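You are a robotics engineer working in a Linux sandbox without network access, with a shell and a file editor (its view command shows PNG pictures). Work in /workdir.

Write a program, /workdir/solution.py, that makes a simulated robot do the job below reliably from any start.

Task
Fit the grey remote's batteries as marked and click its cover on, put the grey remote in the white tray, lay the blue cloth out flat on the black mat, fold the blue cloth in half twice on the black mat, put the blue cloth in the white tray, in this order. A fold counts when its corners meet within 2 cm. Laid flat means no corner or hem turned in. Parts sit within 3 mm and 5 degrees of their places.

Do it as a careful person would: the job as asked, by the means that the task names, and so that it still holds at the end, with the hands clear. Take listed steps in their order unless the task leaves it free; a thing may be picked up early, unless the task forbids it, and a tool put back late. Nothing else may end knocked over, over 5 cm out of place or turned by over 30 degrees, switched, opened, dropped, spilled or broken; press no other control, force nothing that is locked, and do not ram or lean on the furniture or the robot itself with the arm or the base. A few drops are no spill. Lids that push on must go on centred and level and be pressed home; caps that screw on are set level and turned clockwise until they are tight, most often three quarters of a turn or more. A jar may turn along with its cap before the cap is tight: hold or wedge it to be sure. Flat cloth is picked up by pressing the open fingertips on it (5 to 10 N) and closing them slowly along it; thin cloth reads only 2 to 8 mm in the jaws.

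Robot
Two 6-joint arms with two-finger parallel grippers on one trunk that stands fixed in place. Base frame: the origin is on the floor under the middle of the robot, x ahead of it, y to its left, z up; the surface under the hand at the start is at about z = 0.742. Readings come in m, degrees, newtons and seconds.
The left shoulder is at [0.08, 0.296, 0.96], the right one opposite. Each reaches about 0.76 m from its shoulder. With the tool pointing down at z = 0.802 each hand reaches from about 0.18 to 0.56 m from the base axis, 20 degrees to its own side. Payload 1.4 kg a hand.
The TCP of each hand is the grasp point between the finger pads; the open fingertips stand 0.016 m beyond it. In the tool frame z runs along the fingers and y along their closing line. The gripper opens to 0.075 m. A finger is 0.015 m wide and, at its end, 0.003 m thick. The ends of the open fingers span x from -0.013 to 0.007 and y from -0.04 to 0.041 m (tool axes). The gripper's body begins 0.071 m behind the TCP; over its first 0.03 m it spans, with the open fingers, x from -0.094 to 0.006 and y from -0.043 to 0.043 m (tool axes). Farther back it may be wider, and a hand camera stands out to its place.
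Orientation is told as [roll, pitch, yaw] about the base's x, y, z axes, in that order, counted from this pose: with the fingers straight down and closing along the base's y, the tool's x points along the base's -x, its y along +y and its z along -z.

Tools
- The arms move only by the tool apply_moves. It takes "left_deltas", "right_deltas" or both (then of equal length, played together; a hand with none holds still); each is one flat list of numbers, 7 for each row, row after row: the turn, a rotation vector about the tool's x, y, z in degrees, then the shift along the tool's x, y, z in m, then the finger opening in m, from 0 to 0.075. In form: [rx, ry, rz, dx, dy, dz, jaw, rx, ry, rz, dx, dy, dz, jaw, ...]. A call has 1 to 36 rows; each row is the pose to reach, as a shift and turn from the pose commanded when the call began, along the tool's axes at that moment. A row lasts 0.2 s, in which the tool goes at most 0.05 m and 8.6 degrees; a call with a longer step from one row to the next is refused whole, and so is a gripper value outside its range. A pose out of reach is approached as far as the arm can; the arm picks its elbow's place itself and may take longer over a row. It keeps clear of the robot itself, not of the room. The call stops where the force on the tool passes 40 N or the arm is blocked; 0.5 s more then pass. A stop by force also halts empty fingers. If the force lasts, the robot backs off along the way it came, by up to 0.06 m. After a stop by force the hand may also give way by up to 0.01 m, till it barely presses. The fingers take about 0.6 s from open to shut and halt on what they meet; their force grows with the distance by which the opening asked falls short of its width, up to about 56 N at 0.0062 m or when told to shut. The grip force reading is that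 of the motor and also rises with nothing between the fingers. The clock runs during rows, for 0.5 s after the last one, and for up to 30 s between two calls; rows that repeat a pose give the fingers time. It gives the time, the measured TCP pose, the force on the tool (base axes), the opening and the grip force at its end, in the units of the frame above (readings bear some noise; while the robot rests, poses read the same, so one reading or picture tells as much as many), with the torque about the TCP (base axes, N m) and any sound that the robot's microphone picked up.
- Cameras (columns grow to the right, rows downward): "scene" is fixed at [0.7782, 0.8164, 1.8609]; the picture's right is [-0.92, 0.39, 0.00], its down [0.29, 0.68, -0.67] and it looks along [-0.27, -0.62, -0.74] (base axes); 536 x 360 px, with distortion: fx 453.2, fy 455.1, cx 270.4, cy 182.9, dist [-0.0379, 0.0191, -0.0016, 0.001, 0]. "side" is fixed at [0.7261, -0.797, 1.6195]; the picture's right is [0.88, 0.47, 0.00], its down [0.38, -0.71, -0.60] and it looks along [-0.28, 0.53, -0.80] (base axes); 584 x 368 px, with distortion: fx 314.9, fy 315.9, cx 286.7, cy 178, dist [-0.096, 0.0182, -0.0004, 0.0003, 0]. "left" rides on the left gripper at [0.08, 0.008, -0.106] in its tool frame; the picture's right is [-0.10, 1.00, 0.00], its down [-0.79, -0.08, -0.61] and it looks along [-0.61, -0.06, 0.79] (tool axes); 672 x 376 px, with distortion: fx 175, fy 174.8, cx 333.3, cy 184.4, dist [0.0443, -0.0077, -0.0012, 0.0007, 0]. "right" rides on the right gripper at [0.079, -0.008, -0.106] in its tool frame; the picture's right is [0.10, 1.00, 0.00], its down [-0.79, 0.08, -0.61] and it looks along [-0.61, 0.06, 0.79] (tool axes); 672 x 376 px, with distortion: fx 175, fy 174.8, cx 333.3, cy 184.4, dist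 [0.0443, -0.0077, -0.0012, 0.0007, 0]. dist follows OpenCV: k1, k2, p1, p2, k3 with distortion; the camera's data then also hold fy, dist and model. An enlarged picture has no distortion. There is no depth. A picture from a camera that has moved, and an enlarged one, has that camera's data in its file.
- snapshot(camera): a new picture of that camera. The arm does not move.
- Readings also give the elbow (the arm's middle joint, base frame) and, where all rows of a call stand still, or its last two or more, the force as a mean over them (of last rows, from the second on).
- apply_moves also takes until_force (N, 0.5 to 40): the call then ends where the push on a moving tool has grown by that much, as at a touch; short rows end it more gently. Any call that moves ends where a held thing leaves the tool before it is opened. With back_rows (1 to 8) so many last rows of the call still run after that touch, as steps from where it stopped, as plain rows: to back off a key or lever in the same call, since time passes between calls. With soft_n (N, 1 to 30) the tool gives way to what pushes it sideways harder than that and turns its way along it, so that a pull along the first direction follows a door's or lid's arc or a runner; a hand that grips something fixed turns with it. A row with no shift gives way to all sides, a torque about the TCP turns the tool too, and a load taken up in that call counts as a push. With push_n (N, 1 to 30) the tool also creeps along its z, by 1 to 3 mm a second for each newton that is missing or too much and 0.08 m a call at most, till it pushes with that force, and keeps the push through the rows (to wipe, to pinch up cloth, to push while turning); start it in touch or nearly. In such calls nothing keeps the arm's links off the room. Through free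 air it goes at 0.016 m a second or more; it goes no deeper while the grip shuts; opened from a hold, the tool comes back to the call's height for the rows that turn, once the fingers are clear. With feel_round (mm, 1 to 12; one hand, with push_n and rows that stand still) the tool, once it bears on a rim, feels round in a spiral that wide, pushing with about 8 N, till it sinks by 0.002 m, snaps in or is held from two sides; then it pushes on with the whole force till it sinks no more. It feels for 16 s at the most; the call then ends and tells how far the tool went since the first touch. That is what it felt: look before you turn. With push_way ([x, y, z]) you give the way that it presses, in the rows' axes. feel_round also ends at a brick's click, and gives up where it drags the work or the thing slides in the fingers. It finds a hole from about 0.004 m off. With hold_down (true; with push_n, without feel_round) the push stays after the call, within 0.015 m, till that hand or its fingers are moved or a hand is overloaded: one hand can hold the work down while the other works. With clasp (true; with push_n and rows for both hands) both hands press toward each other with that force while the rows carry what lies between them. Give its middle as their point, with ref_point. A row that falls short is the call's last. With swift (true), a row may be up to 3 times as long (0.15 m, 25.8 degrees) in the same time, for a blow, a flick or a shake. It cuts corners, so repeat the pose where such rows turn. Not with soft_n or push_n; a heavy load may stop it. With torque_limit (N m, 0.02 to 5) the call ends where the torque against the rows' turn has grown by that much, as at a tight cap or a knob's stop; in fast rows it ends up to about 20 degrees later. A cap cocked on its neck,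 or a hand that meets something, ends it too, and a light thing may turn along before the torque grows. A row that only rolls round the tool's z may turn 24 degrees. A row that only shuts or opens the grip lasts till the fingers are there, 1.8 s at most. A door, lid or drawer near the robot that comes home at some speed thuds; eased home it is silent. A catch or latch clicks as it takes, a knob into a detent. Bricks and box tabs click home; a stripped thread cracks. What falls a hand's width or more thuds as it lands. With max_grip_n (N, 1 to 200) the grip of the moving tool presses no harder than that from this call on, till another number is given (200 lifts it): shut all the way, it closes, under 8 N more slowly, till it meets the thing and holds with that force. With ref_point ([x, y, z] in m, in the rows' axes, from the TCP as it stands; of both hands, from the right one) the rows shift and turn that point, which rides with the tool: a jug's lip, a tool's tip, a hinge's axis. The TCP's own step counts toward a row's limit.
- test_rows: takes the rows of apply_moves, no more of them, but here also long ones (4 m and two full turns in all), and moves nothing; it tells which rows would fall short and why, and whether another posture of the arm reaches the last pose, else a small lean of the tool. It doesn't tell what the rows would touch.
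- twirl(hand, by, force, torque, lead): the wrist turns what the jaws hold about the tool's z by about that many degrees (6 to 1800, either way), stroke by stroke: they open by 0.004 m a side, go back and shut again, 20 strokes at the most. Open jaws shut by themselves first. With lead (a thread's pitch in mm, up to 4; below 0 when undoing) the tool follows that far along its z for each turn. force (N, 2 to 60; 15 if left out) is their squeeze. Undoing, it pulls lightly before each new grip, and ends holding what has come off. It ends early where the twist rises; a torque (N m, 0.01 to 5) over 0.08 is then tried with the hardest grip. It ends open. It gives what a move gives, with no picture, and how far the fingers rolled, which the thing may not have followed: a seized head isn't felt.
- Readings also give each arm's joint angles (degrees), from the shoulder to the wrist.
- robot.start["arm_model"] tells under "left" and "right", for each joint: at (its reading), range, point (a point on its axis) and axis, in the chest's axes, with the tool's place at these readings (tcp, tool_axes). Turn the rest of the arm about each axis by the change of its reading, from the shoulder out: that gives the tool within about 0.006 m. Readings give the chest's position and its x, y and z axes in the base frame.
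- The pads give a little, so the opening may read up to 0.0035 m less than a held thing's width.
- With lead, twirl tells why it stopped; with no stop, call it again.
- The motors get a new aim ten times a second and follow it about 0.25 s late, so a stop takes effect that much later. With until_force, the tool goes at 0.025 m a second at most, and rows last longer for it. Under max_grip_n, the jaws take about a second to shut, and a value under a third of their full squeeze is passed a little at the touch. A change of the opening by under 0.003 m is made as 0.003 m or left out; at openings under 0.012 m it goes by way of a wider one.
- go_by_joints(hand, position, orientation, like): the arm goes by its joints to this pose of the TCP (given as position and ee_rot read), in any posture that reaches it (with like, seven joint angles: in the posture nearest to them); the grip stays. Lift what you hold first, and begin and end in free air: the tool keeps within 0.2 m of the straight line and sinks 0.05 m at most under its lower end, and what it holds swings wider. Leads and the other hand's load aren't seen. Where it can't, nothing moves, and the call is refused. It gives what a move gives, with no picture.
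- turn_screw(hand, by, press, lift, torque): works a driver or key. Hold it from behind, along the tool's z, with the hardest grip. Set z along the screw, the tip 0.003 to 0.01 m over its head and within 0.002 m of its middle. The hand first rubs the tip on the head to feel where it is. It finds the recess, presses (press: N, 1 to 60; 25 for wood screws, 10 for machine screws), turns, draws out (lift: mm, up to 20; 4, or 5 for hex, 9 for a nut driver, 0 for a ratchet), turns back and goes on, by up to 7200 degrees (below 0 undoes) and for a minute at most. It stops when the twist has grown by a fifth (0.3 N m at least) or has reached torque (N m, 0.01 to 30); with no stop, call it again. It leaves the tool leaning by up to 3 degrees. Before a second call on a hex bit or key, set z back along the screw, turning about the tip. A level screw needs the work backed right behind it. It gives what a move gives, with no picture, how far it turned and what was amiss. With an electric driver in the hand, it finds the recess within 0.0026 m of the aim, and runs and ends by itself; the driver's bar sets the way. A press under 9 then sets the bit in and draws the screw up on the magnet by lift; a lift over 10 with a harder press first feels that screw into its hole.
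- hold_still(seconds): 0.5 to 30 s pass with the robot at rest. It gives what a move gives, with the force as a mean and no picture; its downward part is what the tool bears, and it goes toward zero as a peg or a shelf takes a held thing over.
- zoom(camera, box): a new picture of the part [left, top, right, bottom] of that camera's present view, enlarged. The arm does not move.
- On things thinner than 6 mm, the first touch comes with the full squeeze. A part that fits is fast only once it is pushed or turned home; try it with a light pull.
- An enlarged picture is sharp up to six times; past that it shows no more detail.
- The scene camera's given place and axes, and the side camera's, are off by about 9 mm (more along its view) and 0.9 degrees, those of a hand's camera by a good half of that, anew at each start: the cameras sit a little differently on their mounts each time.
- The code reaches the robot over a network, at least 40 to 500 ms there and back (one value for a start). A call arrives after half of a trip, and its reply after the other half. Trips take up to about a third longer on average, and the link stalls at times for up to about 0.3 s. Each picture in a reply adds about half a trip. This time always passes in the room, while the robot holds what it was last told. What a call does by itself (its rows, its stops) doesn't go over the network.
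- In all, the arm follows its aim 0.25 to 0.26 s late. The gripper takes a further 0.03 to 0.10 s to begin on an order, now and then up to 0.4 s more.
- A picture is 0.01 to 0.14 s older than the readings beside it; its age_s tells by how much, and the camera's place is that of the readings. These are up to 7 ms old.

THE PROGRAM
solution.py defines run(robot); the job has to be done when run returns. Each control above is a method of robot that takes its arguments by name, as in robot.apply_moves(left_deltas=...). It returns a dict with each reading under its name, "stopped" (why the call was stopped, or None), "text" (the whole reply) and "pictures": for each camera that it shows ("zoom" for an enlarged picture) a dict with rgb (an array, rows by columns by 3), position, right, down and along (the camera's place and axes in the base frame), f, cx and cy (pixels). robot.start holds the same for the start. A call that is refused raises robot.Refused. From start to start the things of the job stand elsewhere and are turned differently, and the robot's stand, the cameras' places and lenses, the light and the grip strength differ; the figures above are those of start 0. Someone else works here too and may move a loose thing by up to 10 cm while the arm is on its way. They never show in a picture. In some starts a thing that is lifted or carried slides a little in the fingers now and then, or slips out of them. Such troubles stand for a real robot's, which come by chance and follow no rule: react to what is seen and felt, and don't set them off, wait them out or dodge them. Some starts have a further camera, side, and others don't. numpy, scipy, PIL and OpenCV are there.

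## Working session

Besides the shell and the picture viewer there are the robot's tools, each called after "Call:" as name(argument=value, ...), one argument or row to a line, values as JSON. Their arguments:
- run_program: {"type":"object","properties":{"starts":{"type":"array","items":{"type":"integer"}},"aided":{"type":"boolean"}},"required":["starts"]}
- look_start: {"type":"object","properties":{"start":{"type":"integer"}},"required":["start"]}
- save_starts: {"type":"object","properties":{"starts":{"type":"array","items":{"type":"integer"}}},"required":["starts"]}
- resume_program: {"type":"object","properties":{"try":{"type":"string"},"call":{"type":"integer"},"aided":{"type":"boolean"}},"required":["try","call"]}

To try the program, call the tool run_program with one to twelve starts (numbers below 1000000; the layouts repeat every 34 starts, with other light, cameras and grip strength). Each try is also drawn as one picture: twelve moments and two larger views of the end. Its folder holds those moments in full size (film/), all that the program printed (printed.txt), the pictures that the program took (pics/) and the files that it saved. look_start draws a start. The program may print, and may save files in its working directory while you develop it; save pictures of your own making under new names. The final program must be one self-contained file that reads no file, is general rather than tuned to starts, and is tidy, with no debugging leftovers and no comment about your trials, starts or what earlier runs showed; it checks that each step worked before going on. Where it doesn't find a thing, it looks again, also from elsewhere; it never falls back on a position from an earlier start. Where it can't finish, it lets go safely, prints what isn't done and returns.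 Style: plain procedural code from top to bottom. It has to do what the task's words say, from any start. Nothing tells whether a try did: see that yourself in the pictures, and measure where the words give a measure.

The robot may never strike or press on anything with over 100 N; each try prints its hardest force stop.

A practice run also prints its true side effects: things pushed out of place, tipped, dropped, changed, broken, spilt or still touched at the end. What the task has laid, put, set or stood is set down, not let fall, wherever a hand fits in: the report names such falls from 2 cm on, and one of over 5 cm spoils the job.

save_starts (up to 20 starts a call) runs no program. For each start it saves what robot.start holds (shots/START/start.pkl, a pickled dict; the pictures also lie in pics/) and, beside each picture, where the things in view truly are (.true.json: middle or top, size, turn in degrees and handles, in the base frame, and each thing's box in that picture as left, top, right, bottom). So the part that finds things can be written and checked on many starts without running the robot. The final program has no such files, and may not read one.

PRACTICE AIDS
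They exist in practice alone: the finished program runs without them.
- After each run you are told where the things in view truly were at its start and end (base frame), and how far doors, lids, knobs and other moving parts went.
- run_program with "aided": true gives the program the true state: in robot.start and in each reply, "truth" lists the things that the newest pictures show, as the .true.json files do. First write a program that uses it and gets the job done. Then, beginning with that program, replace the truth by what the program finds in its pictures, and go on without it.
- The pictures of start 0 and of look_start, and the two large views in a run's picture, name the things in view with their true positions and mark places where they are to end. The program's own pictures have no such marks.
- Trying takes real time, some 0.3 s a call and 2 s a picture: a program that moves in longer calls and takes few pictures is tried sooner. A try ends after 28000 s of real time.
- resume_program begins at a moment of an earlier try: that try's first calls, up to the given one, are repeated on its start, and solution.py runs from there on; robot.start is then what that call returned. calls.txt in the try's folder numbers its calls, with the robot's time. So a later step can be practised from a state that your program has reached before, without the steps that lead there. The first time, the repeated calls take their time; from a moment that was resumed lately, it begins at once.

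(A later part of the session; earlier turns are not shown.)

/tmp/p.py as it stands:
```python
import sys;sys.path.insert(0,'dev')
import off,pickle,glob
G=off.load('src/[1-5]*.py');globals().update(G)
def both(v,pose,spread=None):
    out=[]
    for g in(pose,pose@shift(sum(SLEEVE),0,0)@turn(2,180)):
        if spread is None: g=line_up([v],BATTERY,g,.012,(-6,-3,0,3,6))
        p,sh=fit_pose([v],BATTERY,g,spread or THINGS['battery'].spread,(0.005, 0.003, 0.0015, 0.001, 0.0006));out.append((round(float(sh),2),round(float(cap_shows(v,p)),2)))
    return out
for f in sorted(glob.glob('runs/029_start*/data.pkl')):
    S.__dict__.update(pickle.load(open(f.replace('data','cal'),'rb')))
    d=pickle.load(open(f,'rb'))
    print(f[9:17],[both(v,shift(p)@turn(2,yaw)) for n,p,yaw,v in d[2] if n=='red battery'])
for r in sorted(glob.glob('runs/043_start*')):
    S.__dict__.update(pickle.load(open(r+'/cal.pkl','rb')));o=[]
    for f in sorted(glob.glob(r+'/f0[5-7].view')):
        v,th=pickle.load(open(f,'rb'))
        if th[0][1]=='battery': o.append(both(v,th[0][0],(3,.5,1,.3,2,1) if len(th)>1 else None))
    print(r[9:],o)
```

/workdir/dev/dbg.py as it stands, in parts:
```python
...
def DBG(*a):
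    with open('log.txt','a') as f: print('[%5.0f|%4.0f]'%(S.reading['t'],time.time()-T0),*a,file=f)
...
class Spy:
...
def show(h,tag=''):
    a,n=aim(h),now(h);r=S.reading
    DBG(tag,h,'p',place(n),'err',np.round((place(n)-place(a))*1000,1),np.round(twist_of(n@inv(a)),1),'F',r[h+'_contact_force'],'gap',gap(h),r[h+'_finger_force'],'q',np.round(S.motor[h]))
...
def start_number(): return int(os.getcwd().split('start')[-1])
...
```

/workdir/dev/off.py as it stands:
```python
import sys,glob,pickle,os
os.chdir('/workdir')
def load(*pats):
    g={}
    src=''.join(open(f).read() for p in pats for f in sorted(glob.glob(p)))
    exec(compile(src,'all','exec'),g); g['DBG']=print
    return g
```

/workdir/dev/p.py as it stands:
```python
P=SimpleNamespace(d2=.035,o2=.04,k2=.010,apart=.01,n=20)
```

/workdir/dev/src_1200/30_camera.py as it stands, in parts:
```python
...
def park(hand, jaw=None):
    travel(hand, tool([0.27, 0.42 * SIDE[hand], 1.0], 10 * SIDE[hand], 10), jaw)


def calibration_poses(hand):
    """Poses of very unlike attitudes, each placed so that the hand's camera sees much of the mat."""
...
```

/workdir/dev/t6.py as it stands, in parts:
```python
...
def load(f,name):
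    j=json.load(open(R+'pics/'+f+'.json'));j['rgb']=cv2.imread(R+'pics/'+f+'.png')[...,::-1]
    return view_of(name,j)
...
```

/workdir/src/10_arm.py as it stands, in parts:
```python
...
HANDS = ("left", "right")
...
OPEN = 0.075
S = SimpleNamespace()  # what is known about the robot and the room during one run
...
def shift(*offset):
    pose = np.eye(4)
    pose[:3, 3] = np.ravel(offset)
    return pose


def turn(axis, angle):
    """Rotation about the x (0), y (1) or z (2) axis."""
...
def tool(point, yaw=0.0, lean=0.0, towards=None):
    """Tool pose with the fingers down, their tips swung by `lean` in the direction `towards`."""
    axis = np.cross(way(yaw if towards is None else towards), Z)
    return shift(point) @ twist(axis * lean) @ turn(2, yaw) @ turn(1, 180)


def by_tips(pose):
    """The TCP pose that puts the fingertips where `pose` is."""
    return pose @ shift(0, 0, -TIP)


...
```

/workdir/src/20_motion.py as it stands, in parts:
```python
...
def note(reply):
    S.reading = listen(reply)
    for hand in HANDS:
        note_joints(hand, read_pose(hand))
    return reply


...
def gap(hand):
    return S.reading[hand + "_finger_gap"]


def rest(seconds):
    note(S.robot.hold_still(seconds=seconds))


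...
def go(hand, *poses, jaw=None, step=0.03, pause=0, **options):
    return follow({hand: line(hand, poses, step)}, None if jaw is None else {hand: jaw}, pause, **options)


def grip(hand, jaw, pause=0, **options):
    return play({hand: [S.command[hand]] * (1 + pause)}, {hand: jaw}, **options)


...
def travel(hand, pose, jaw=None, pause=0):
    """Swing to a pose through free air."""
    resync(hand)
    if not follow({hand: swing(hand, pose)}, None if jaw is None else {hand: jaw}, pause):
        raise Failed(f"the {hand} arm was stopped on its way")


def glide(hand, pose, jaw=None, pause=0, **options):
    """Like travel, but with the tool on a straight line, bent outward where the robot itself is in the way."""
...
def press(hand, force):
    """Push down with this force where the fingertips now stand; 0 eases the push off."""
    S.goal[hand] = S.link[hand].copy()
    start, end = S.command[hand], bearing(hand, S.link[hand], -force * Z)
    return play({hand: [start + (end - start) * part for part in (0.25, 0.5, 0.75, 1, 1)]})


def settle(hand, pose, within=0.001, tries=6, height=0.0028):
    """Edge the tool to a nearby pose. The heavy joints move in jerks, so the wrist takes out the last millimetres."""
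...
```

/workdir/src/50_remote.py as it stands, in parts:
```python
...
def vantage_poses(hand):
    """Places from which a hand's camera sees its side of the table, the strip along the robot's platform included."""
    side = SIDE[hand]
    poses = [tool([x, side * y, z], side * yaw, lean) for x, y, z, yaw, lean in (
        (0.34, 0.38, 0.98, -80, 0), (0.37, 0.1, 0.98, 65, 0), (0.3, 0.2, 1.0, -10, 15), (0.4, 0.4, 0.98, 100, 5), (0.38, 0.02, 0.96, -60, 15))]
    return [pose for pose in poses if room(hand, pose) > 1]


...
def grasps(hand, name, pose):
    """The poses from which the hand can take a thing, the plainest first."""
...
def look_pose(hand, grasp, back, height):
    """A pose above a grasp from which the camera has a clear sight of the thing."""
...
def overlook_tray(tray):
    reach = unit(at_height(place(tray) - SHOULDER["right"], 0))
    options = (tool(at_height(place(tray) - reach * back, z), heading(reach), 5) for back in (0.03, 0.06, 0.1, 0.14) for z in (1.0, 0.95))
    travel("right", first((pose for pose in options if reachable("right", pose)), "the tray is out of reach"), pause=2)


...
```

View /workdir/view/a.png

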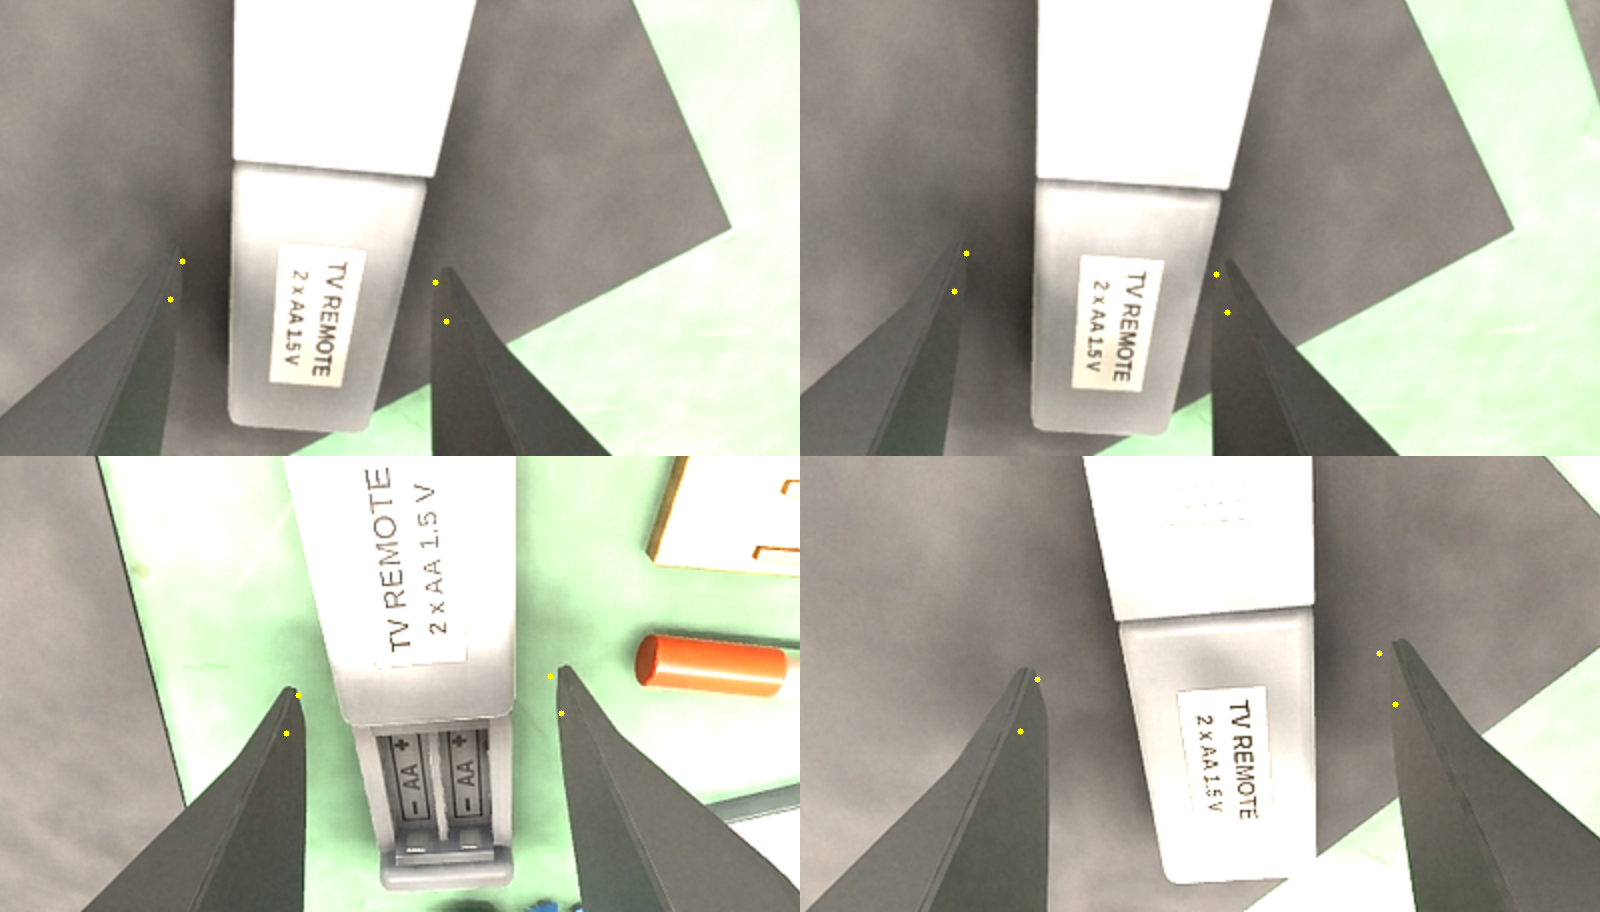

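```bash
cd /workdir; grep -H "at grasp right\|put down right" runs/101_start*/log.txt runs/086_start*/log.txt | cut -c6-190; grep -H "put down left" runs/101_start*/log.txt | cut -c6-190; grep -H ">>" runs/101_start45/log.txt | cut -c6-200 | head -20
```

```text
101_start36/log.txt:[  366| 435] at grasp right p [0.3509 0.0308 0.7631] err [ 0.4 -0.1 -1. ] [-0.1  0.1 -0. ] F [-1.5, -0.3, 1.3] gap 0.064 0.1 q [44. 66. 53. 65. 88.  1.]
101_start36/log.txt:[  382| 456] put down right p [ 0.2916 -0.4885  0.7688] err [-0.4 -0.7  1. ] [-0.3  0.2 -0.1] F [-0.3, 0.7, 4.1] gap 0.0474 40.7 q [-43.  41. 101.  48.  85.  34.]
101_start37/log.txt:[  406| 491] at grasp right p [0.3657 0.0164 0.7659] err [0.9 0.3 0.4] [ 0.1 -0.  -0.1] F [0.2, -0.7, 2.4] gap 0.064 0.1 q [47. 59. 65. 55. 91.  1.]
101_start37/log.txt:[  417| 509] put down right p [ 0.3614 -0.4578  0.7677] err [-2.6 -1.   2.7] [-0.2  0.5 -0.4] F [0.0, -0.1, 3.3] gap 0.0475 38.4 q [-18.  29. 122.  29.  94. -99.]
101_start38/log.txt:[  326| 384] at grasp right p [0.3715 0.0232 0.7652] err [-0.1  1.7 -0.3] [-0.   0.1  0. ] F [-1.2, -1.2, 0.6] gap 0.064 0.0 q [47. 58. 67. 53. 87.  2.]
101_start38/log.txt:[  339| 402] put down right p [ 0.3956 -0.4341  0.7695] err [0.5 0.7 6.5] [-0.4  0.  -0. ] F [-0.2, 2.5, 6.1] gap 0.0475 40.5 q [ -20.   30.  116.   34.   82. -104.]
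101_start40/log.txt:[  361| 412] at grasp right p [ 0.3778 -0.0158  0.7648] err [0.3 0.2 0. ] [ 0.1  0.  -0.1] F [0.7, -0.3, 3.3] gap 0.064 0.1 q [44. 55. 73. 52. 89.  3.]
101_start40/log.txt:[  374| 426] put down right p [ 0.3809 -0.485   0.7712] err [-0.9 -0.4  5.5] [-0.1  0.4 -0.3] F [-0.7, 2.5, 6.2] gap 0.0472 40.7 q [ -26.   32.  114.   37.   86. -10
101_start41/log.txt:[  314| 367] at grasp right p [0.3633 0.0119 0.7667] err [0.6 0.3 1.2] [-0.  0. -0.] F [1.0, 0.8, 2.5] gap 0.064 0.1 q [48. 59. 64. 55. 91.  0.]
101_start41/log.txt:[  325| 381] put down right p [ 0.3443 -0.4502  0.7689] err [-3.3  0.7  2.2] [0.1 0.7 0.2] F [-1.1, -0.2, 6.0] gap 0.0472 41.3 q [-18.  26. 125.  27.  92. -94.]
101_start42/log.txt:[  476| 519] at grasp right p [0.3651 0.019  0.7654] err [1.1 0.8 0.3] [-0.1 -0.2  0.2] F [-0.3, 0.4, 1.5] gap 0.064 0.0 q [47. 61. 62. 58. 91.  1.]
101_start42/log.txt:[  492| 549] put down right p [ 0.4272 -0.4791  0.7753] err [-0.5 -0.5  7.5] [-0.2  0.3 -0.1] F [-0.5, 1.9, 5.4] gap 0.0473 40.9 q [ -21.   41.   96.   46.   87. -11
101_start44/log.txt:[  299| 390] at grasp right p [0.4077 0.0272 0.7669] err [0.3 0.9 0.4] [ 0.1 -0.1  0. ] F [-0.5, -0.4, 1.6] gap 0.064 0.1 q [42. 67. 49. 61. 88. -7.]
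101_start44/log.txt:[  310| 408] put down right p [ 0.3999 -0.4306  0.7749] err [-1.5  0.6  6.9] [ 0.   0.6 -0.1] F [-0.8, 2.3, 6.3] gap 0.0473 41.1 q [ -18.   37.  103.   47.   79. -11
101_start45/log.txt:[  377| 407] at grasp right p [ 0.4179 -0.0297  0.7775] err [10.9 -2.1 12.2] [ 1.1 -1.5 -0.6] F [0.7, -3.0, 16.5] gap 0.0638 0.1 q [39. 63. 55. 61. 89. -2.]
101_start45/log.txt:[  420| 446] at grasp right p [ 0.3979 -0.0148  0.7575] err [0. 0. 0.] [ 0. -0. -0.] F [-0.8, 0.2, 1.4] gap 0.0638 0.0 q [42. 65. 56. 59. 88. -2.]
086_start0/log.txt:[  332| 282] at grasp right p [0.3574 0.0124 0.7656] err [-0.1  0.2  0. ] [0.2 0.1 0. ] F [-0.5, -0.1, 2.4] gap 0.0639 0.1 q [46. 60. 63. 57. 88.  0.]
086_start0/log.txt:[  348| 301] put down right p [ 0.421  -0.5093  0.7732] err [-0.8  0.7  6.1] [0.1 0.4 0.1] F [-0.7, -0.5, 5.0] gap 0.0474 44.0 q [-32.  47.  86.  45.  93.  37.]
086_start12/log.txt:[  381| 347] at grasp right p [0.3603 0.0232 0.7645] err [ 0.2  0.4 -0.1] [-0.1  0.1  0. ] F [-0.8, 0.4, 1.4] gap 0.064 0.1 q [47. 58. 67. 53. 89.  4.]
086_start12/log.txt:[  399| 371] put down right p [ 0.2722 -0.4802  0.7649] err [-1.  -0.1  1. ] [-0.1  0.2  0.2] F [1.3, 0.6, 2.1] gap 0.0474 40.4 q [-46.  28. 123.  27.  90.  39.]
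086_start14/log.txt:[  372| 350] at grasp right p [0.3552 0.0264 0.7652] err [ 0.5  0.2 -0.2] [ 0.  -0.2  0. ] F [0.2, 0.7, 1.5] gap 0.0641 0.0 q [47. 61. 61. 56. 91.  1.]
086_start14/log.txt:[  385| 368] put down right p [ 0.3858 -0.3868  0.7686] err [-3.9  0.4  0.7] [ 0.2  0.7 -0. ] F [-1.3, 0.1, 3.3] gap 0.0472 42.7 q [  -7.   30.  118.   30.   92. -11
086_start18/log.txt:[  387| 363] at grasp right p [ 0.3529 -0.0647  0.7644] err [ 0.6  0.8 -0.5] [ 0.1 -0.2  0.1] F [-0.1, 0.3, 1.2] gap 0.064 0.0 q [39. 46. 89. 43. 90. -3.]
086_start18/log.txt:[  403| 384] put down right p [ 0.2396 -0.5806  0.766 ] err [-1.4 -0.3  2.6] [-0.2  0.3  0.2] F [-0.6, 0.8, 4.0] gap 0.0473 40.7 q [-60.  36. 108.  35.  91.  25.]
086_start22/log.txt:[  381| 308] at grasp right p [0.4079 0.0271 0.7661] err [-0.4 -0.2  0.9] [-0.   0.1 -0. ] F [-0.2, 0.3, 2.2] gap 0.064 0.1 q [44. 68. 48. 62. 90. -4.]
086_start22/log.txt:[  395| 327] put down right p [ 0.4068 -0.4381  0.7718] err [-2.1 -1.3  7.3] [-0.6  0.3  0.1] F [-1.1, 2.5, 6.5] gap 0.0473 39.7 q [-18.  35. 108.  35.  87. -91.]
086_start23/log.txt:[  310| 309] at grasp right p [0.375  0.025  0.7649] err [ 1.3 -0.3 -0.9] [-0.  -0.4 -0.1] F [0.4, 0.8, 2.2] gap 0.064 0.0 q [46. 63. 58. 62. 90. -5.]
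086_start23/log.txt:[  321| 324] put down right p [ 0.3412 -0.3166  0.7656] err [-2.   1.2  1.2] [-0.2  0.5  0.1] F [-0.4, 1.3, 5.1] gap 0.0475 40.7 q [  4.  24. 130.  29.  90. -89.]
086_start3/log.txt:[  279| 260] at grasp right p [0.3724 0.0141 0.7656] err [0.6 0.7 0.2] [-0.  -0.   0.1] F [-0.2, 0.5, 1.3] gap 0.0638 0.0 q [46. 56. 71. 53. 91. -1.]
086_start3/log.txt:[  290| 276] put down right p [ 0.3673 -0.4363  0.7671] err [-2.4  1.4  1.6] [ 0.3  0.6 -0.1] F [-1.3, 1.1, 4.8] gap 0.0471 40.1 q [-18.  29. 121.  30.  93. -99.]
086_start4/log.txt:[  380| 325] at grasp right p [0.3636 0.0138 0.7641] err [-0.4  0.7 -0.6] [ 0.1 -0.2  0.2] F [0.7, 0.0, 2.7] gap 0.064 0.1 q [46. 58. 67. 53. 87.  5.]
086_start4/log.txt:[  395| 343] put down right p [ 0.3832 -0.4434  0.7667] err [-2.3  2.3  2. ] [0.1 0.6 0.2] F [-1.0, 1.4, 3.5] gap 0.0475 41.0 q [ -18.   30.  119.   30.   87. -102.]
086_start9/log.txt:[  359| 347] at grasp right p [ 0.3754 -0.068   0.762 ] err [ 1.   1.3 -0.7] [ 0.5 -0.2  0.3] F [-0.4, 1.2, 1.9] gap 0.0639 0.0 q [37. 53. 79. 51. 91. -6.]
086_start9/log.txt:[  373| 368] put down right p [ 0.3893 -0.5399  0.7643] err [-0.8 -0.5  1.5] [-0.   0.2  0.1] F [-0.5, -1.2, 3.8] gap 0.0474 43.1 q [-38.  52.  80.  51.  91.  53.]
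101_start35/log.txt:[  119| 134] put down left p [0.3545 0.0243 0.7774] err [0. 0. 0.] [-0.  0.  0.] F [0.1, -0.5, -0.1] gap 0.0166 0.2 q [ 46.  41.  95.  45.  85. -89.]
101_start36/log.txt:[   97| 118] put down left p [0.3533 0.0299 0.7645] err [-2.3  0.7  2.5] [0.1 0.5 0.1] F [-1.0, -0.2, 5.9] gap 0.0472 40.8 q [ 47.  47.  88.  47.  91. -84.]
101_start37/log.txt:[  107| 140] put down left p [0.3716 0.0189 0.7657] err [-0.6  0.8  2. ] [ 0.6 -0.  -0. ] F [0.4, 0.7, 5.7] gap 0.0473 40.1 q [36. 45. 91. 45. 89. 84.]
101_start38/log.txt:[  104| 125] put down left p [0.378  0.0238 0.7623] err [-1.6  0.3  2.4] [ 0.1  0.6 -0.1] F [-0.5, 0.0, 4.8] gap 0.0474 41.1 q [37. 43. 96. 39. 89. 84.]
101_start39/log.txt:[  106| 130] put down left p [0.3545 0.0188 0.7645] err [-1.2  2.2  1. ] [ 0.5  0.1 -0.2] F [0.0, -0.7, 4.1] gap 0.0472 40.0 q [ 47.  42.  97.  43.  88. -85.]
101_start40/log.txt:[  108| 128] put down left p [ 0.382  -0.0145  0.7628] err [-0.9  1.2  1.8] [0.1 0.3 0.2] F [0.3, 0.0, 5.0] gap 0.0472 45.5 q [41. 48. 87. 43. 91. 84.]
101_start41/log.txt:[  102| 122] put down left p [0.3669 0.0143 0.7625] err [-1.3  1.4  7.6] [ 0.7 -0.  -0.2] F [-1.0, 0.1, 6.7] gap 0.0475 42.4 q [34. 47. 90. 45. 86. 81.]
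101_start42/log.txt:[  119| 136] put down left p [0.3694 0.0212 0.7621] err [-0.8  1.4  2.3] [0.4 0.5 0.2] F [1.1, 0.8, 6.0] gap 0.0475 41.1 q [35. 48. 88. 49. 89. 82.]
101_start44/log.txt:[   94| 120] put down left p [0.4121 0.0319 0.7627] err [-1.4  0.2  3.6] [ 0.2  0.2 -0.1] F [0.4, 0.5, 5.0] gap 0.0475 39.6 q [32. 48. 86. 41. 90. 85.]
101_start45/log.txt:[  139| 153] put down left p [ 0.4103 -0.0275  0.7674] err [-2.7  0.4  2.5] [0.3 0.7 0.1] F [-1.5, 1.0, 4.8] gap 0.0473 41.1 q [ 47.  57.  68.  57.  92. -88.]
101_start46/log.txt:[   94| 120] put down left p [0.3664 0.0164 0.7636] err [-0.4  0.9  2.1] [0.4 0.4 0.1] F [1.5, 0.2, 6.3] gap 0.0474 39.6 q [35. 47. 89. 48. 88. 81.]
101_start49/log.txt:[  105| 126] put down left p [ 0.4117 -0.0657  0.7639] err [-1.   0.8  7.9] [ 0.8 -0.1 -0. ] F [1.7, -2.9, 5.3] gap 0.0474 40.7 q [40. 70. 44. 67. 90. 80.]
101_start45/log.txt:[   96| 106]    >> 55 left tool
101_start45/log.txt:[  187| 211]    >> 113 heard: snap
101_start45/log.txt:[  257| 292]    >> 157 heard: snap
101_start45/log.txt:[  318| 366]    >> 199 heard: snap
101_start45/log.txt:[  418| 446]    >> 268 stopped in row 2 (right hand): the force on the tool passed its limit at 40 N (the readings are from after the stop); the commanded pose is now the meas
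```

```bash
cd /workdir; cat dev/b.sh; cat > dev/x.py <<'E'
@guard
def run(robot):
    S.__dict__.update(pickle.load(open('/workdir/runs/101_start%d/cal.pkl'%start_number(),'rb')));S.robot=Spy(robot,0)
    S.link={};note(robot.start);S.unsure=set(HANDS);S.holds=[]
    S.jaw={h:min(gap(h),OPEN) for h in HANDS};S.goal={h:S.link[h].copy() for h in HANDS};S.command={h:S.motor[h].copy() for h in HANDS}
    def sh(t): show('right',t);DBG('    lag',np.round(S.command['right']-S.motor['right'],2),S.unsure)
    park('left');park('right');sh('park')
    for pose in calibration_poses('right'):
        travel('right',pose,pause=3);sh('cal')
    park('right');sh('park')
    travel('right',vantage_poses('right')[0],pause=2);sh('vantage')
    overlook_tray(shift(.4801,-.5278,.7412)@turn(2,175));sh('tray')
    v,things=pickle.load(open('/workdir/runs/101_start45/f29.view','rb'))
    g=next(grasps('right','remote',things[0][0]))
    glide('right',look_pose('right',g,.03,.055),.064,pause=2);sh('look')
    glide('right',shift(0,0,.035)@g);sh('glide')
    go('right',shift(0,0,.018)@g,step=.01,pause=1);sh('go')
    for k in range(4):
        settle('right',shift(0,0,.018)@g,.0015,1);sh('settle')
E
dev/b.sh src/[1-9]*.py dev/dbg.py dev/p.py dev/x.py
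```

```text
#!/bin/bash
cd /workdir; cat "$@" > solution.py; python3 -m py_compile solution.py
```

Call:
run_program(
  starts=[45],
)

```text
start 45: the program ran to its end; ended at 56 s after 18 calls; force stops 0; side effects: none; picture: runs/102_start45/film.png
truly, at the start (base frame, m): grey remote middle [0.436, 0.161, 0.751], turned -170.0 degrees; red battery middle [0.43, 0.247, 0.747], turned 88.0 degrees; red battery middle [0.386, 0.301, 0.747], turned -176.0 degrees; battery cover middle [0.507, 0.281, 0.746], turned -65.0 degrees; white tray top [0.485, -0.506, 0.744], turned -95.0 degrees; blue cloth middle [0.638, 0.22, 0.761], its own corners [[0.545, 0.268, 0.741], [0.565, 0.168, 0.744], [0.69, 0.179, 0.741], [0.609, 0.29, 0.746]], 23% lying open; black mat top [0.536, -0.13, 0.742], turned -90.0 degrees; battery rest middle [0.369, 0.25, 0.745], turned -90.0 degrees
truly, at the end (base frame, m): grey remote middle [0.436, 0.161, 0.751], turned -170.0 degrees; red battery middle [0.43, 0.247, 0.747], turned 88.0 degrees; red battery middle [0.386, 0.301, 0.747], turned -176.0 degrees; battery cover middle [0.507, 0.281, 0.746], turned -65.0 degrees; white tray top [0.485, -0.506, 0.744], turned -95.0 degrees; blue cloth middle [0.638, 0.22, 0.761], its own corners [[0.545, 0.268, 0.741], [0.565, 0.168, 0.744], [0.69, 0.179, 0.741], [0.609, 0.29, 0.746]], 23% lying open; black mat top [0.536, -0.13, 0.742], turned -90.0 degrees; battery rest middle [0.369, 0.25, 0.745], turned -90.0 degrees
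```

```bash
cd /workdir; cut -c1-200 runs/102_start45/log.txt
```

```text
[    6|   3] park right p [ 0.2683 -0.4208  1.001 ] err [-1.7 -0.8  1. ] [-0.4  0.  -1.5] F [3.0, -1.6, 2.1] gap 0.075 0.0 q [-25.  -7. 105.  72.  87. -10.]
[    6|   3]     lag [ 0.   -0.84  0.35 -0.64 -0.96 -1.73] set()
[   11|   5] cal right p [0.2965 0.0612 0.9401] err [-3.5  1.2  0.1] [-0.1  0.3  0.2] F [-5.1, -7.0, -3.1] gap 0.075 0.0 q [56. 44. 51. 77. 94. 41.]
[   11|   5]     lag [-0.23  1.34 -0.82  0.29  0.53  0.28] set()
[   14|   6] cal right p [ 0.299  -0.1186  1.0032] err [-1.   1.5  3.2] [ 0.8 -0.2  0.2] F [2.2, 2.8, 1.7] gap 0.075 0.0 q [ 45.  -4. 104.  55.  96. -18.]
[   14|   6]     lag [-0.26 -0.77  0.57 -0.53  0.75 -0.56] set()
[   17|   8] cal right p [ 0.2995 -0.2384  0.9391] err [-0.5  1.6 -0.9] [ 0.3  0.1 -0.3] F [-3.2, -2.2, -1.1] gap 0.075 0.1 q [ 33.  15. 102.  81.  99. -71.]
[   17|   8]     lag [-0.27  0.75 -0.8   0.66  0.77 -0.78] set()
[   20|   9] cal right p [ 0.2986 -0.1806  0.8904] err [-1.4 -0.6  0.3] [-0.2  0.   0.2] F [-3.5, -3.3, -0.2] gap 0.075 0.1 q [ 37.  36.  88.  81.  97. -16.]
[   20|   9]     lag [ 0.    1.39 -1.29 -0.53 -0.53  0.38] set()
[   24|  11] cal right p [ 0.3012 -0.181   0.8915] err [ 1.2 -0.9  1.5] [-0.4 -0.3  0.2] F [6.1, 1.9, -0.2] gap 0.075 0.2 q [17. 34. 91. 78. 66. -7.]
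[   24|  11]     lag [-0.21 -1.59  0.91 -0.93 -0.94  0.44] set()
[   27|  12] cal right p [ 0.302  -0.2381  0.8918] err [2.  1.9 1.8] [ 0.5 -0.4  0.2] F [4.8, 1.3, -0.7] gap 0.075 0.0 q [13. 30. 95. 80. 93. 47.]
[   27|  12]     lag [-0.25 -1.48  0.96  0.48  0.74  0.68] set()
[   30|  14] cal right p [ 0.2997 -0.1202  1.0049] err [-0.2 -0.2  4.9] [ 0.2 -0.6  0.2] F [2.6, 0.9, 1.8] gap 0.075 0.1 q [ 32.  -2. 102.  70.  91. 107.]
[   30|  14]     lag [ 0.11 -0.76  0.94 -0.96 -0.5   0.6 ] set()
[   35|  16] cal right p [0.2977 0.0605 0.998 ] err [-2.3  0.5 -2. ] [0.1 0.5 0.1] F [-3.6, -7.2, -4.5] gap 0.075 0.0 q [ 60.  37.  49.  81. 110.  63.]
[   35|  16]     lag [ 0.04  1.51 -1.68  0.94  0.85 -0.56] set()
[   38|  19] park right p [ 0.2712 -0.4212  1.0042] err [ 1.2 -1.2  4.2] [-0.7 -0.  -1.4] F [2.8, -1.2, 2.9] gap 0.075 0.0 q [-24.  -6. 104.  73.  88. -10.]
[   38|  19]     lag [-0.38 -1.38  1.55 -1.15 -1.27 -1.92] set()
[   44|  21] vantage right p [ 0.3385 -0.3799  0.9791] err [-1.5  0.1 -1. ] [ 0.5  0.2 -0.4] F [-3.6, -0.2, -1.5] gap 0.075 0.0 q [ -4.   5.  99.  76.  89. -81.]
[   44|  21]     lag [ 0.46  0.87 -1.08  0.48  0.9  -0.56] set()
[   50|  24] tray right p [ 0.4273 -0.4991  0.949 ] err [-0.1  0.1 -1. ] [0.2 0.2 0.2] F [-6.6, 3.6, -3.4] gap 0.075 0.1 q [-27.  40.  57.  78.  90.   5.]
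[   50|  24]     lag [-0.15  1.01 -0.66  0.35  0.46  0.66] set()
[   53|  26] look right p [ 0.3822 -0.0461  0.8191] err [-3.3  2.9 -1.2] [-0.   0.4  0.2] F [-4.6, -3.5, 0.4] gap 0.0641 0.1 q [40. 52. 66. 62. 88. -2.]
[   53|  26]     lag [-0.31  1.09 -0.69  0.37 -0.13 -0.7 ] set()
[   54|  26] glide right p [ 0.4064 -0.0263  0.7976] err [-0.3  1.5 -2.7] [0.1 0.1 0.2] F [-5.3, -4.7, -0.8] gap 0.0641 0.0 q [40. 62. 52. 66. 89. -2.]
[   54|  26]     lag [ 0.02  1.02 -0.6   0.72  0.49  0.52] set()
[   56|  27] go right p [ 0.4059 -0.0283  0.7821] err [-0.7 -0.5 -1.1] [-0.1  0.3  0.1] F [-1.4, -0.6, 1.8] gap 0.0641 0.1 q [40. 63. 54. 63. 89. -2.]
[   56|  27]     lag [-0.16  1.32  0.44 -0.67  0.48  0.54] set()
[   56|  27] settle right p [ 0.4059 -0.0283  0.7821] err [-0.7 -0.5 -1.1] [-0.1  0.3  0.1] F [-1.4, -0.6, 1.8] gap 0.0641 0.1 q [40. 63. 54. 63. 89. -2.]
[   56|  27]     lag [-0.16  1.32  0.44 -0.67  0.48  0.54] set()
[   56|  27] settle right p [ 0.4059 -0.0283  0.7821] err [-0.7 -0.5 -1.1] [-0.1  0.3  0.1] F [-1.4, -0.6, 1.8] gap 0.0641 0.1 q [40. 63. 54. 63. 89. -2.]
[   56|  27]     lag [-0.16  1.32  0.44 -0.67  0.48  0.54] set()
[   56|  27] settle right p [ 0.4059 -0.0283  0.7821] err [-0.7 -0.5 -1.1] [-0.1  0.3  0.1] F [-1.4, -0.6, 1.8] gap 0.0641 0.1 q [40. 63. 54. 63. 89. -2.]
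[   56|  27]     lag [-0.16  1.32  0.44 -0.67  0.48  0.54] set()
[   56|  27] settle right p [ 0.4059 -0.0283  0.7821] err [-0.7 -0.5 -1.1] [-0.1  0.3  0.1] F [-1.4, -0.6, 1.8] gap 0.0641 0.1 q [40. 63. 54. 63. 89. -2.]
[   56|  27]     lag [-0.16  1.32  0.44 -0.67  0.48  0.54] set()
```

```bash
cd /workdir; cat > dev/x.py <<'E'
@guard
def run(robot):
    S.__dict__.update(pickle.load(open('/workdir/runs/101_start%d/cal.pkl'%start_number(),'rb')));S.robot=Spy(robot,0)
    S.link={};note(robot.start);S.unsure=set(HANDS);S.holds=[]
    S.jaw={h:min(gap(h),OPEN) for h in HANDS};S.goal={h:S.link[h].copy() for h in HANDS};S.command={h:S.motor[h].copy() for h in HANDS}
    def sh(t):
        for h in HANDS: show(h,t);DBG('    lag',np.round(S.command[h]-S.motor[h],2),S.unsure)
    travel('right',by_tips(tool([.4,-.25,.76])),0,pause=1)
    travel('left',by_tips(tool([.4,.03,.77])),0,pause=1)
    go('right',by_tips(tool([.4,-.25,.739])),step=.005,pause=1);press('right',12);sh('pressed')
    go('left',by_tips(tool([.4,.03,.72])),step=.005,until_force=5);DBG(S.reading['text'][:300]);sh('stopped')
    rest(1);sh('rest')
    grip('right',0,2);sh('right row')
E
dev/b.sh src/[1-9]*.py dev/dbg.py dev/p.py dev/x.py
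```

```text
(no output)
```

Call:
run_program(
  starts=[45],
)

```text
start 45: the program ran to its end; ended at 15 s after 9 calls; force stops 0; side effects: none; picture: runs/103_start45/film.png
truly, at the start (base frame, m): grey remote middle [0.436, 0.161, 0.751], turned -170.0 degrees; red battery middle [0.43, 0.247, 0.747], turned 88.0 degrees; red battery middle [0.386, 0.301, 0.747], turned -176.0 degrees; battery cover middle [0.507, 0.281, 0.746], turned -65.0 degrees; white tray top [0.485, -0.506, 0.744], turned -95.0 degrees; blue cloth middle [0.638, 0.22, 0.761], its own corners [[0.545, 0.268, 0.741], [0.565, 0.168, 0.744], [0.69, 0.179, 0.741], [0.609, 0.29, 0.746]], 23% lying open; black mat top [0.536, -0.13, 0.742], turned -90.0 degrees; battery rest middle [0.369, 0.25, 0.745], turned -90.0 degrees
truly, at the end (base frame, m): grey remote middle [0.436, 0.161, 0.751], turned -170.0 degrees; red battery middle [0.43, 0.247, 0.747], turned 88.0 degrees; red battery middle [0.386, 0.301, 0.747], turned -176.0 degrees; battery cover middle [0.507, 0.281, 0.746], turned -65.0 degrees; white tray top [0.485, -0.506, 0.744], turned -95.0 degrees; blue cloth middle [0.638, 0.22, 0.761], its own corners [[0.545, 0.268, 0.741], [0.565, 0.168, 0.744], [0.69, 0.179, 0.741], [0.609, 0.29, 0.746]], 23% lying open; black mat top [0.536, -0.13, 0.742], turned -90.0 degrees; battery rest middle [0.369, 0.25, 0.745], turned -90.0 degrees; white tray middle [0.485, -0.506, 0.752], turned -95.0 degrees
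```

```bash
cd /workdir; cut -c1-200 runs/103_start45/log.txt
```

```text
[   10|   4] pressed left p [0.3987 0.0304 0.7819] err [-1.3  0.4 -4.1] [ 0.3  0.7 -0.1] F [-4.4, 2.4, 0.7] gap 0.0 40.0 q [33. 53. 72. 56. 90. 30.]
[   10|   4]     lag [ 0.16  0.6  -0.53 -0.85  0.6   0.56] set()
[   10|   4] pressed right p [ 0.3989 -0.251   0.7554] err [-0.1 -0.2 -1. ] [-0.1  0.   0.1] F [0.6, -0.6, 15.3] gap 0.0 38.9 q [ 10.  42. 100.  38.  89.  13.]
[   10|   4]     lag [ 0.02  3.87  1.73 -2.92  0.73  0.08] set()
[   10|   5]    >> 7 stopped in row 2 (left hand): the force on the tool changed by as much as was asked; the commanded pose now lies on the row's line, as far along as the tool got
[   12|   5] t: 11.6
left_position: [0.4029, 0.05, 0.7847]
left_ee_rot: [0.6, 0.5, -2.8]
left_contact_force: [-0.1, 0.8, -0.3]
left_ft_torque: [-0.05, 0.02, -0.04]
left_finger_gap: 0.0
left_finger_force: 39.6
left_joint angles: [33.2, 52.9, 0.0, 72.8, 54.9, 90.2, 30.4]
left_elbow: [0.253, 0.174, 1.119]
right_pos
[   12|   5] stopped left p [0.3997 0.029  0.7804] err [0. 0. 0.] [-0.  0. -0.] F [-0.1, 0.8, -0.3] gap 0.0 39.6 q [33. 53. 73. 55. 90. 30.]
[   12|   5]     lag [0. 0. 0. 0. 0. 0.] {'left'}
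[   12|   5] stopped right p [ 0.3988 -0.251   0.7563] err [-0.1 -0.2 -0.1] [-0.1  0.   0.1] F [-0.1, 0.3, 1.7] gap 0.0 38.7 q [ 10.  42. 100.  38.  89.  13.]
[   12|   5]     lag [-0.01  4.07  1.77 -3.13  0.83  0.04] {'left'}
[   13|   6] rest left p [0.3997 0.029  0.7802] err [ 0.  -0.  -0.2] [-0.1 -0.1 -0. ] F [2.7, -1.9, -0.1] gap 0.0 39.8 q [33. 53. 73. 55. 90. 30.]
[   13|   6]     lag [ 0.09  0.11 -0.22  0.24  0.04 -0.01] {'left'}
[   13|   6] rest right p [ 0.3988 -0.251   0.7564] err [-0.1 -0.2  0. ] [-0.1  0.   0.1] F [-0.5, -0.4, 0.7] gap 0.0 38.6 q [ 10.  42. 100.  38.  89.  13.]
[   13|   6]     lag [-0.01  4.08  1.78 -3.15  0.83  0.04] {'left'}
[   15|   7] right row left p [0.3997 0.029  0.7802] err [ 0.  -0.  -0.2] [-0.1 -0.1 -0. ] F [2.1, -1.9, 0.2] gap 0.0 39.8 q [33. 53. 73. 55. 90. 30.]
[   15|   7]     lag [ 0.09  0.11 -0.22  0.24  0.04 -0.01] {'left'}
[   15|   7] right row right p [ 0.3988 -0.251   0.7564] err [-0.1 -0.2  0. ] [-0.1  0.   0.1] F [0.9, -0.1, 0.5] gap 0.0 38.9 q [ 10.  42. 100.  38.  89.  13.]
[   15|   7]     lag [-0.01  4.08  1.78 -3.15  0.83  0.04] {'left'}
```

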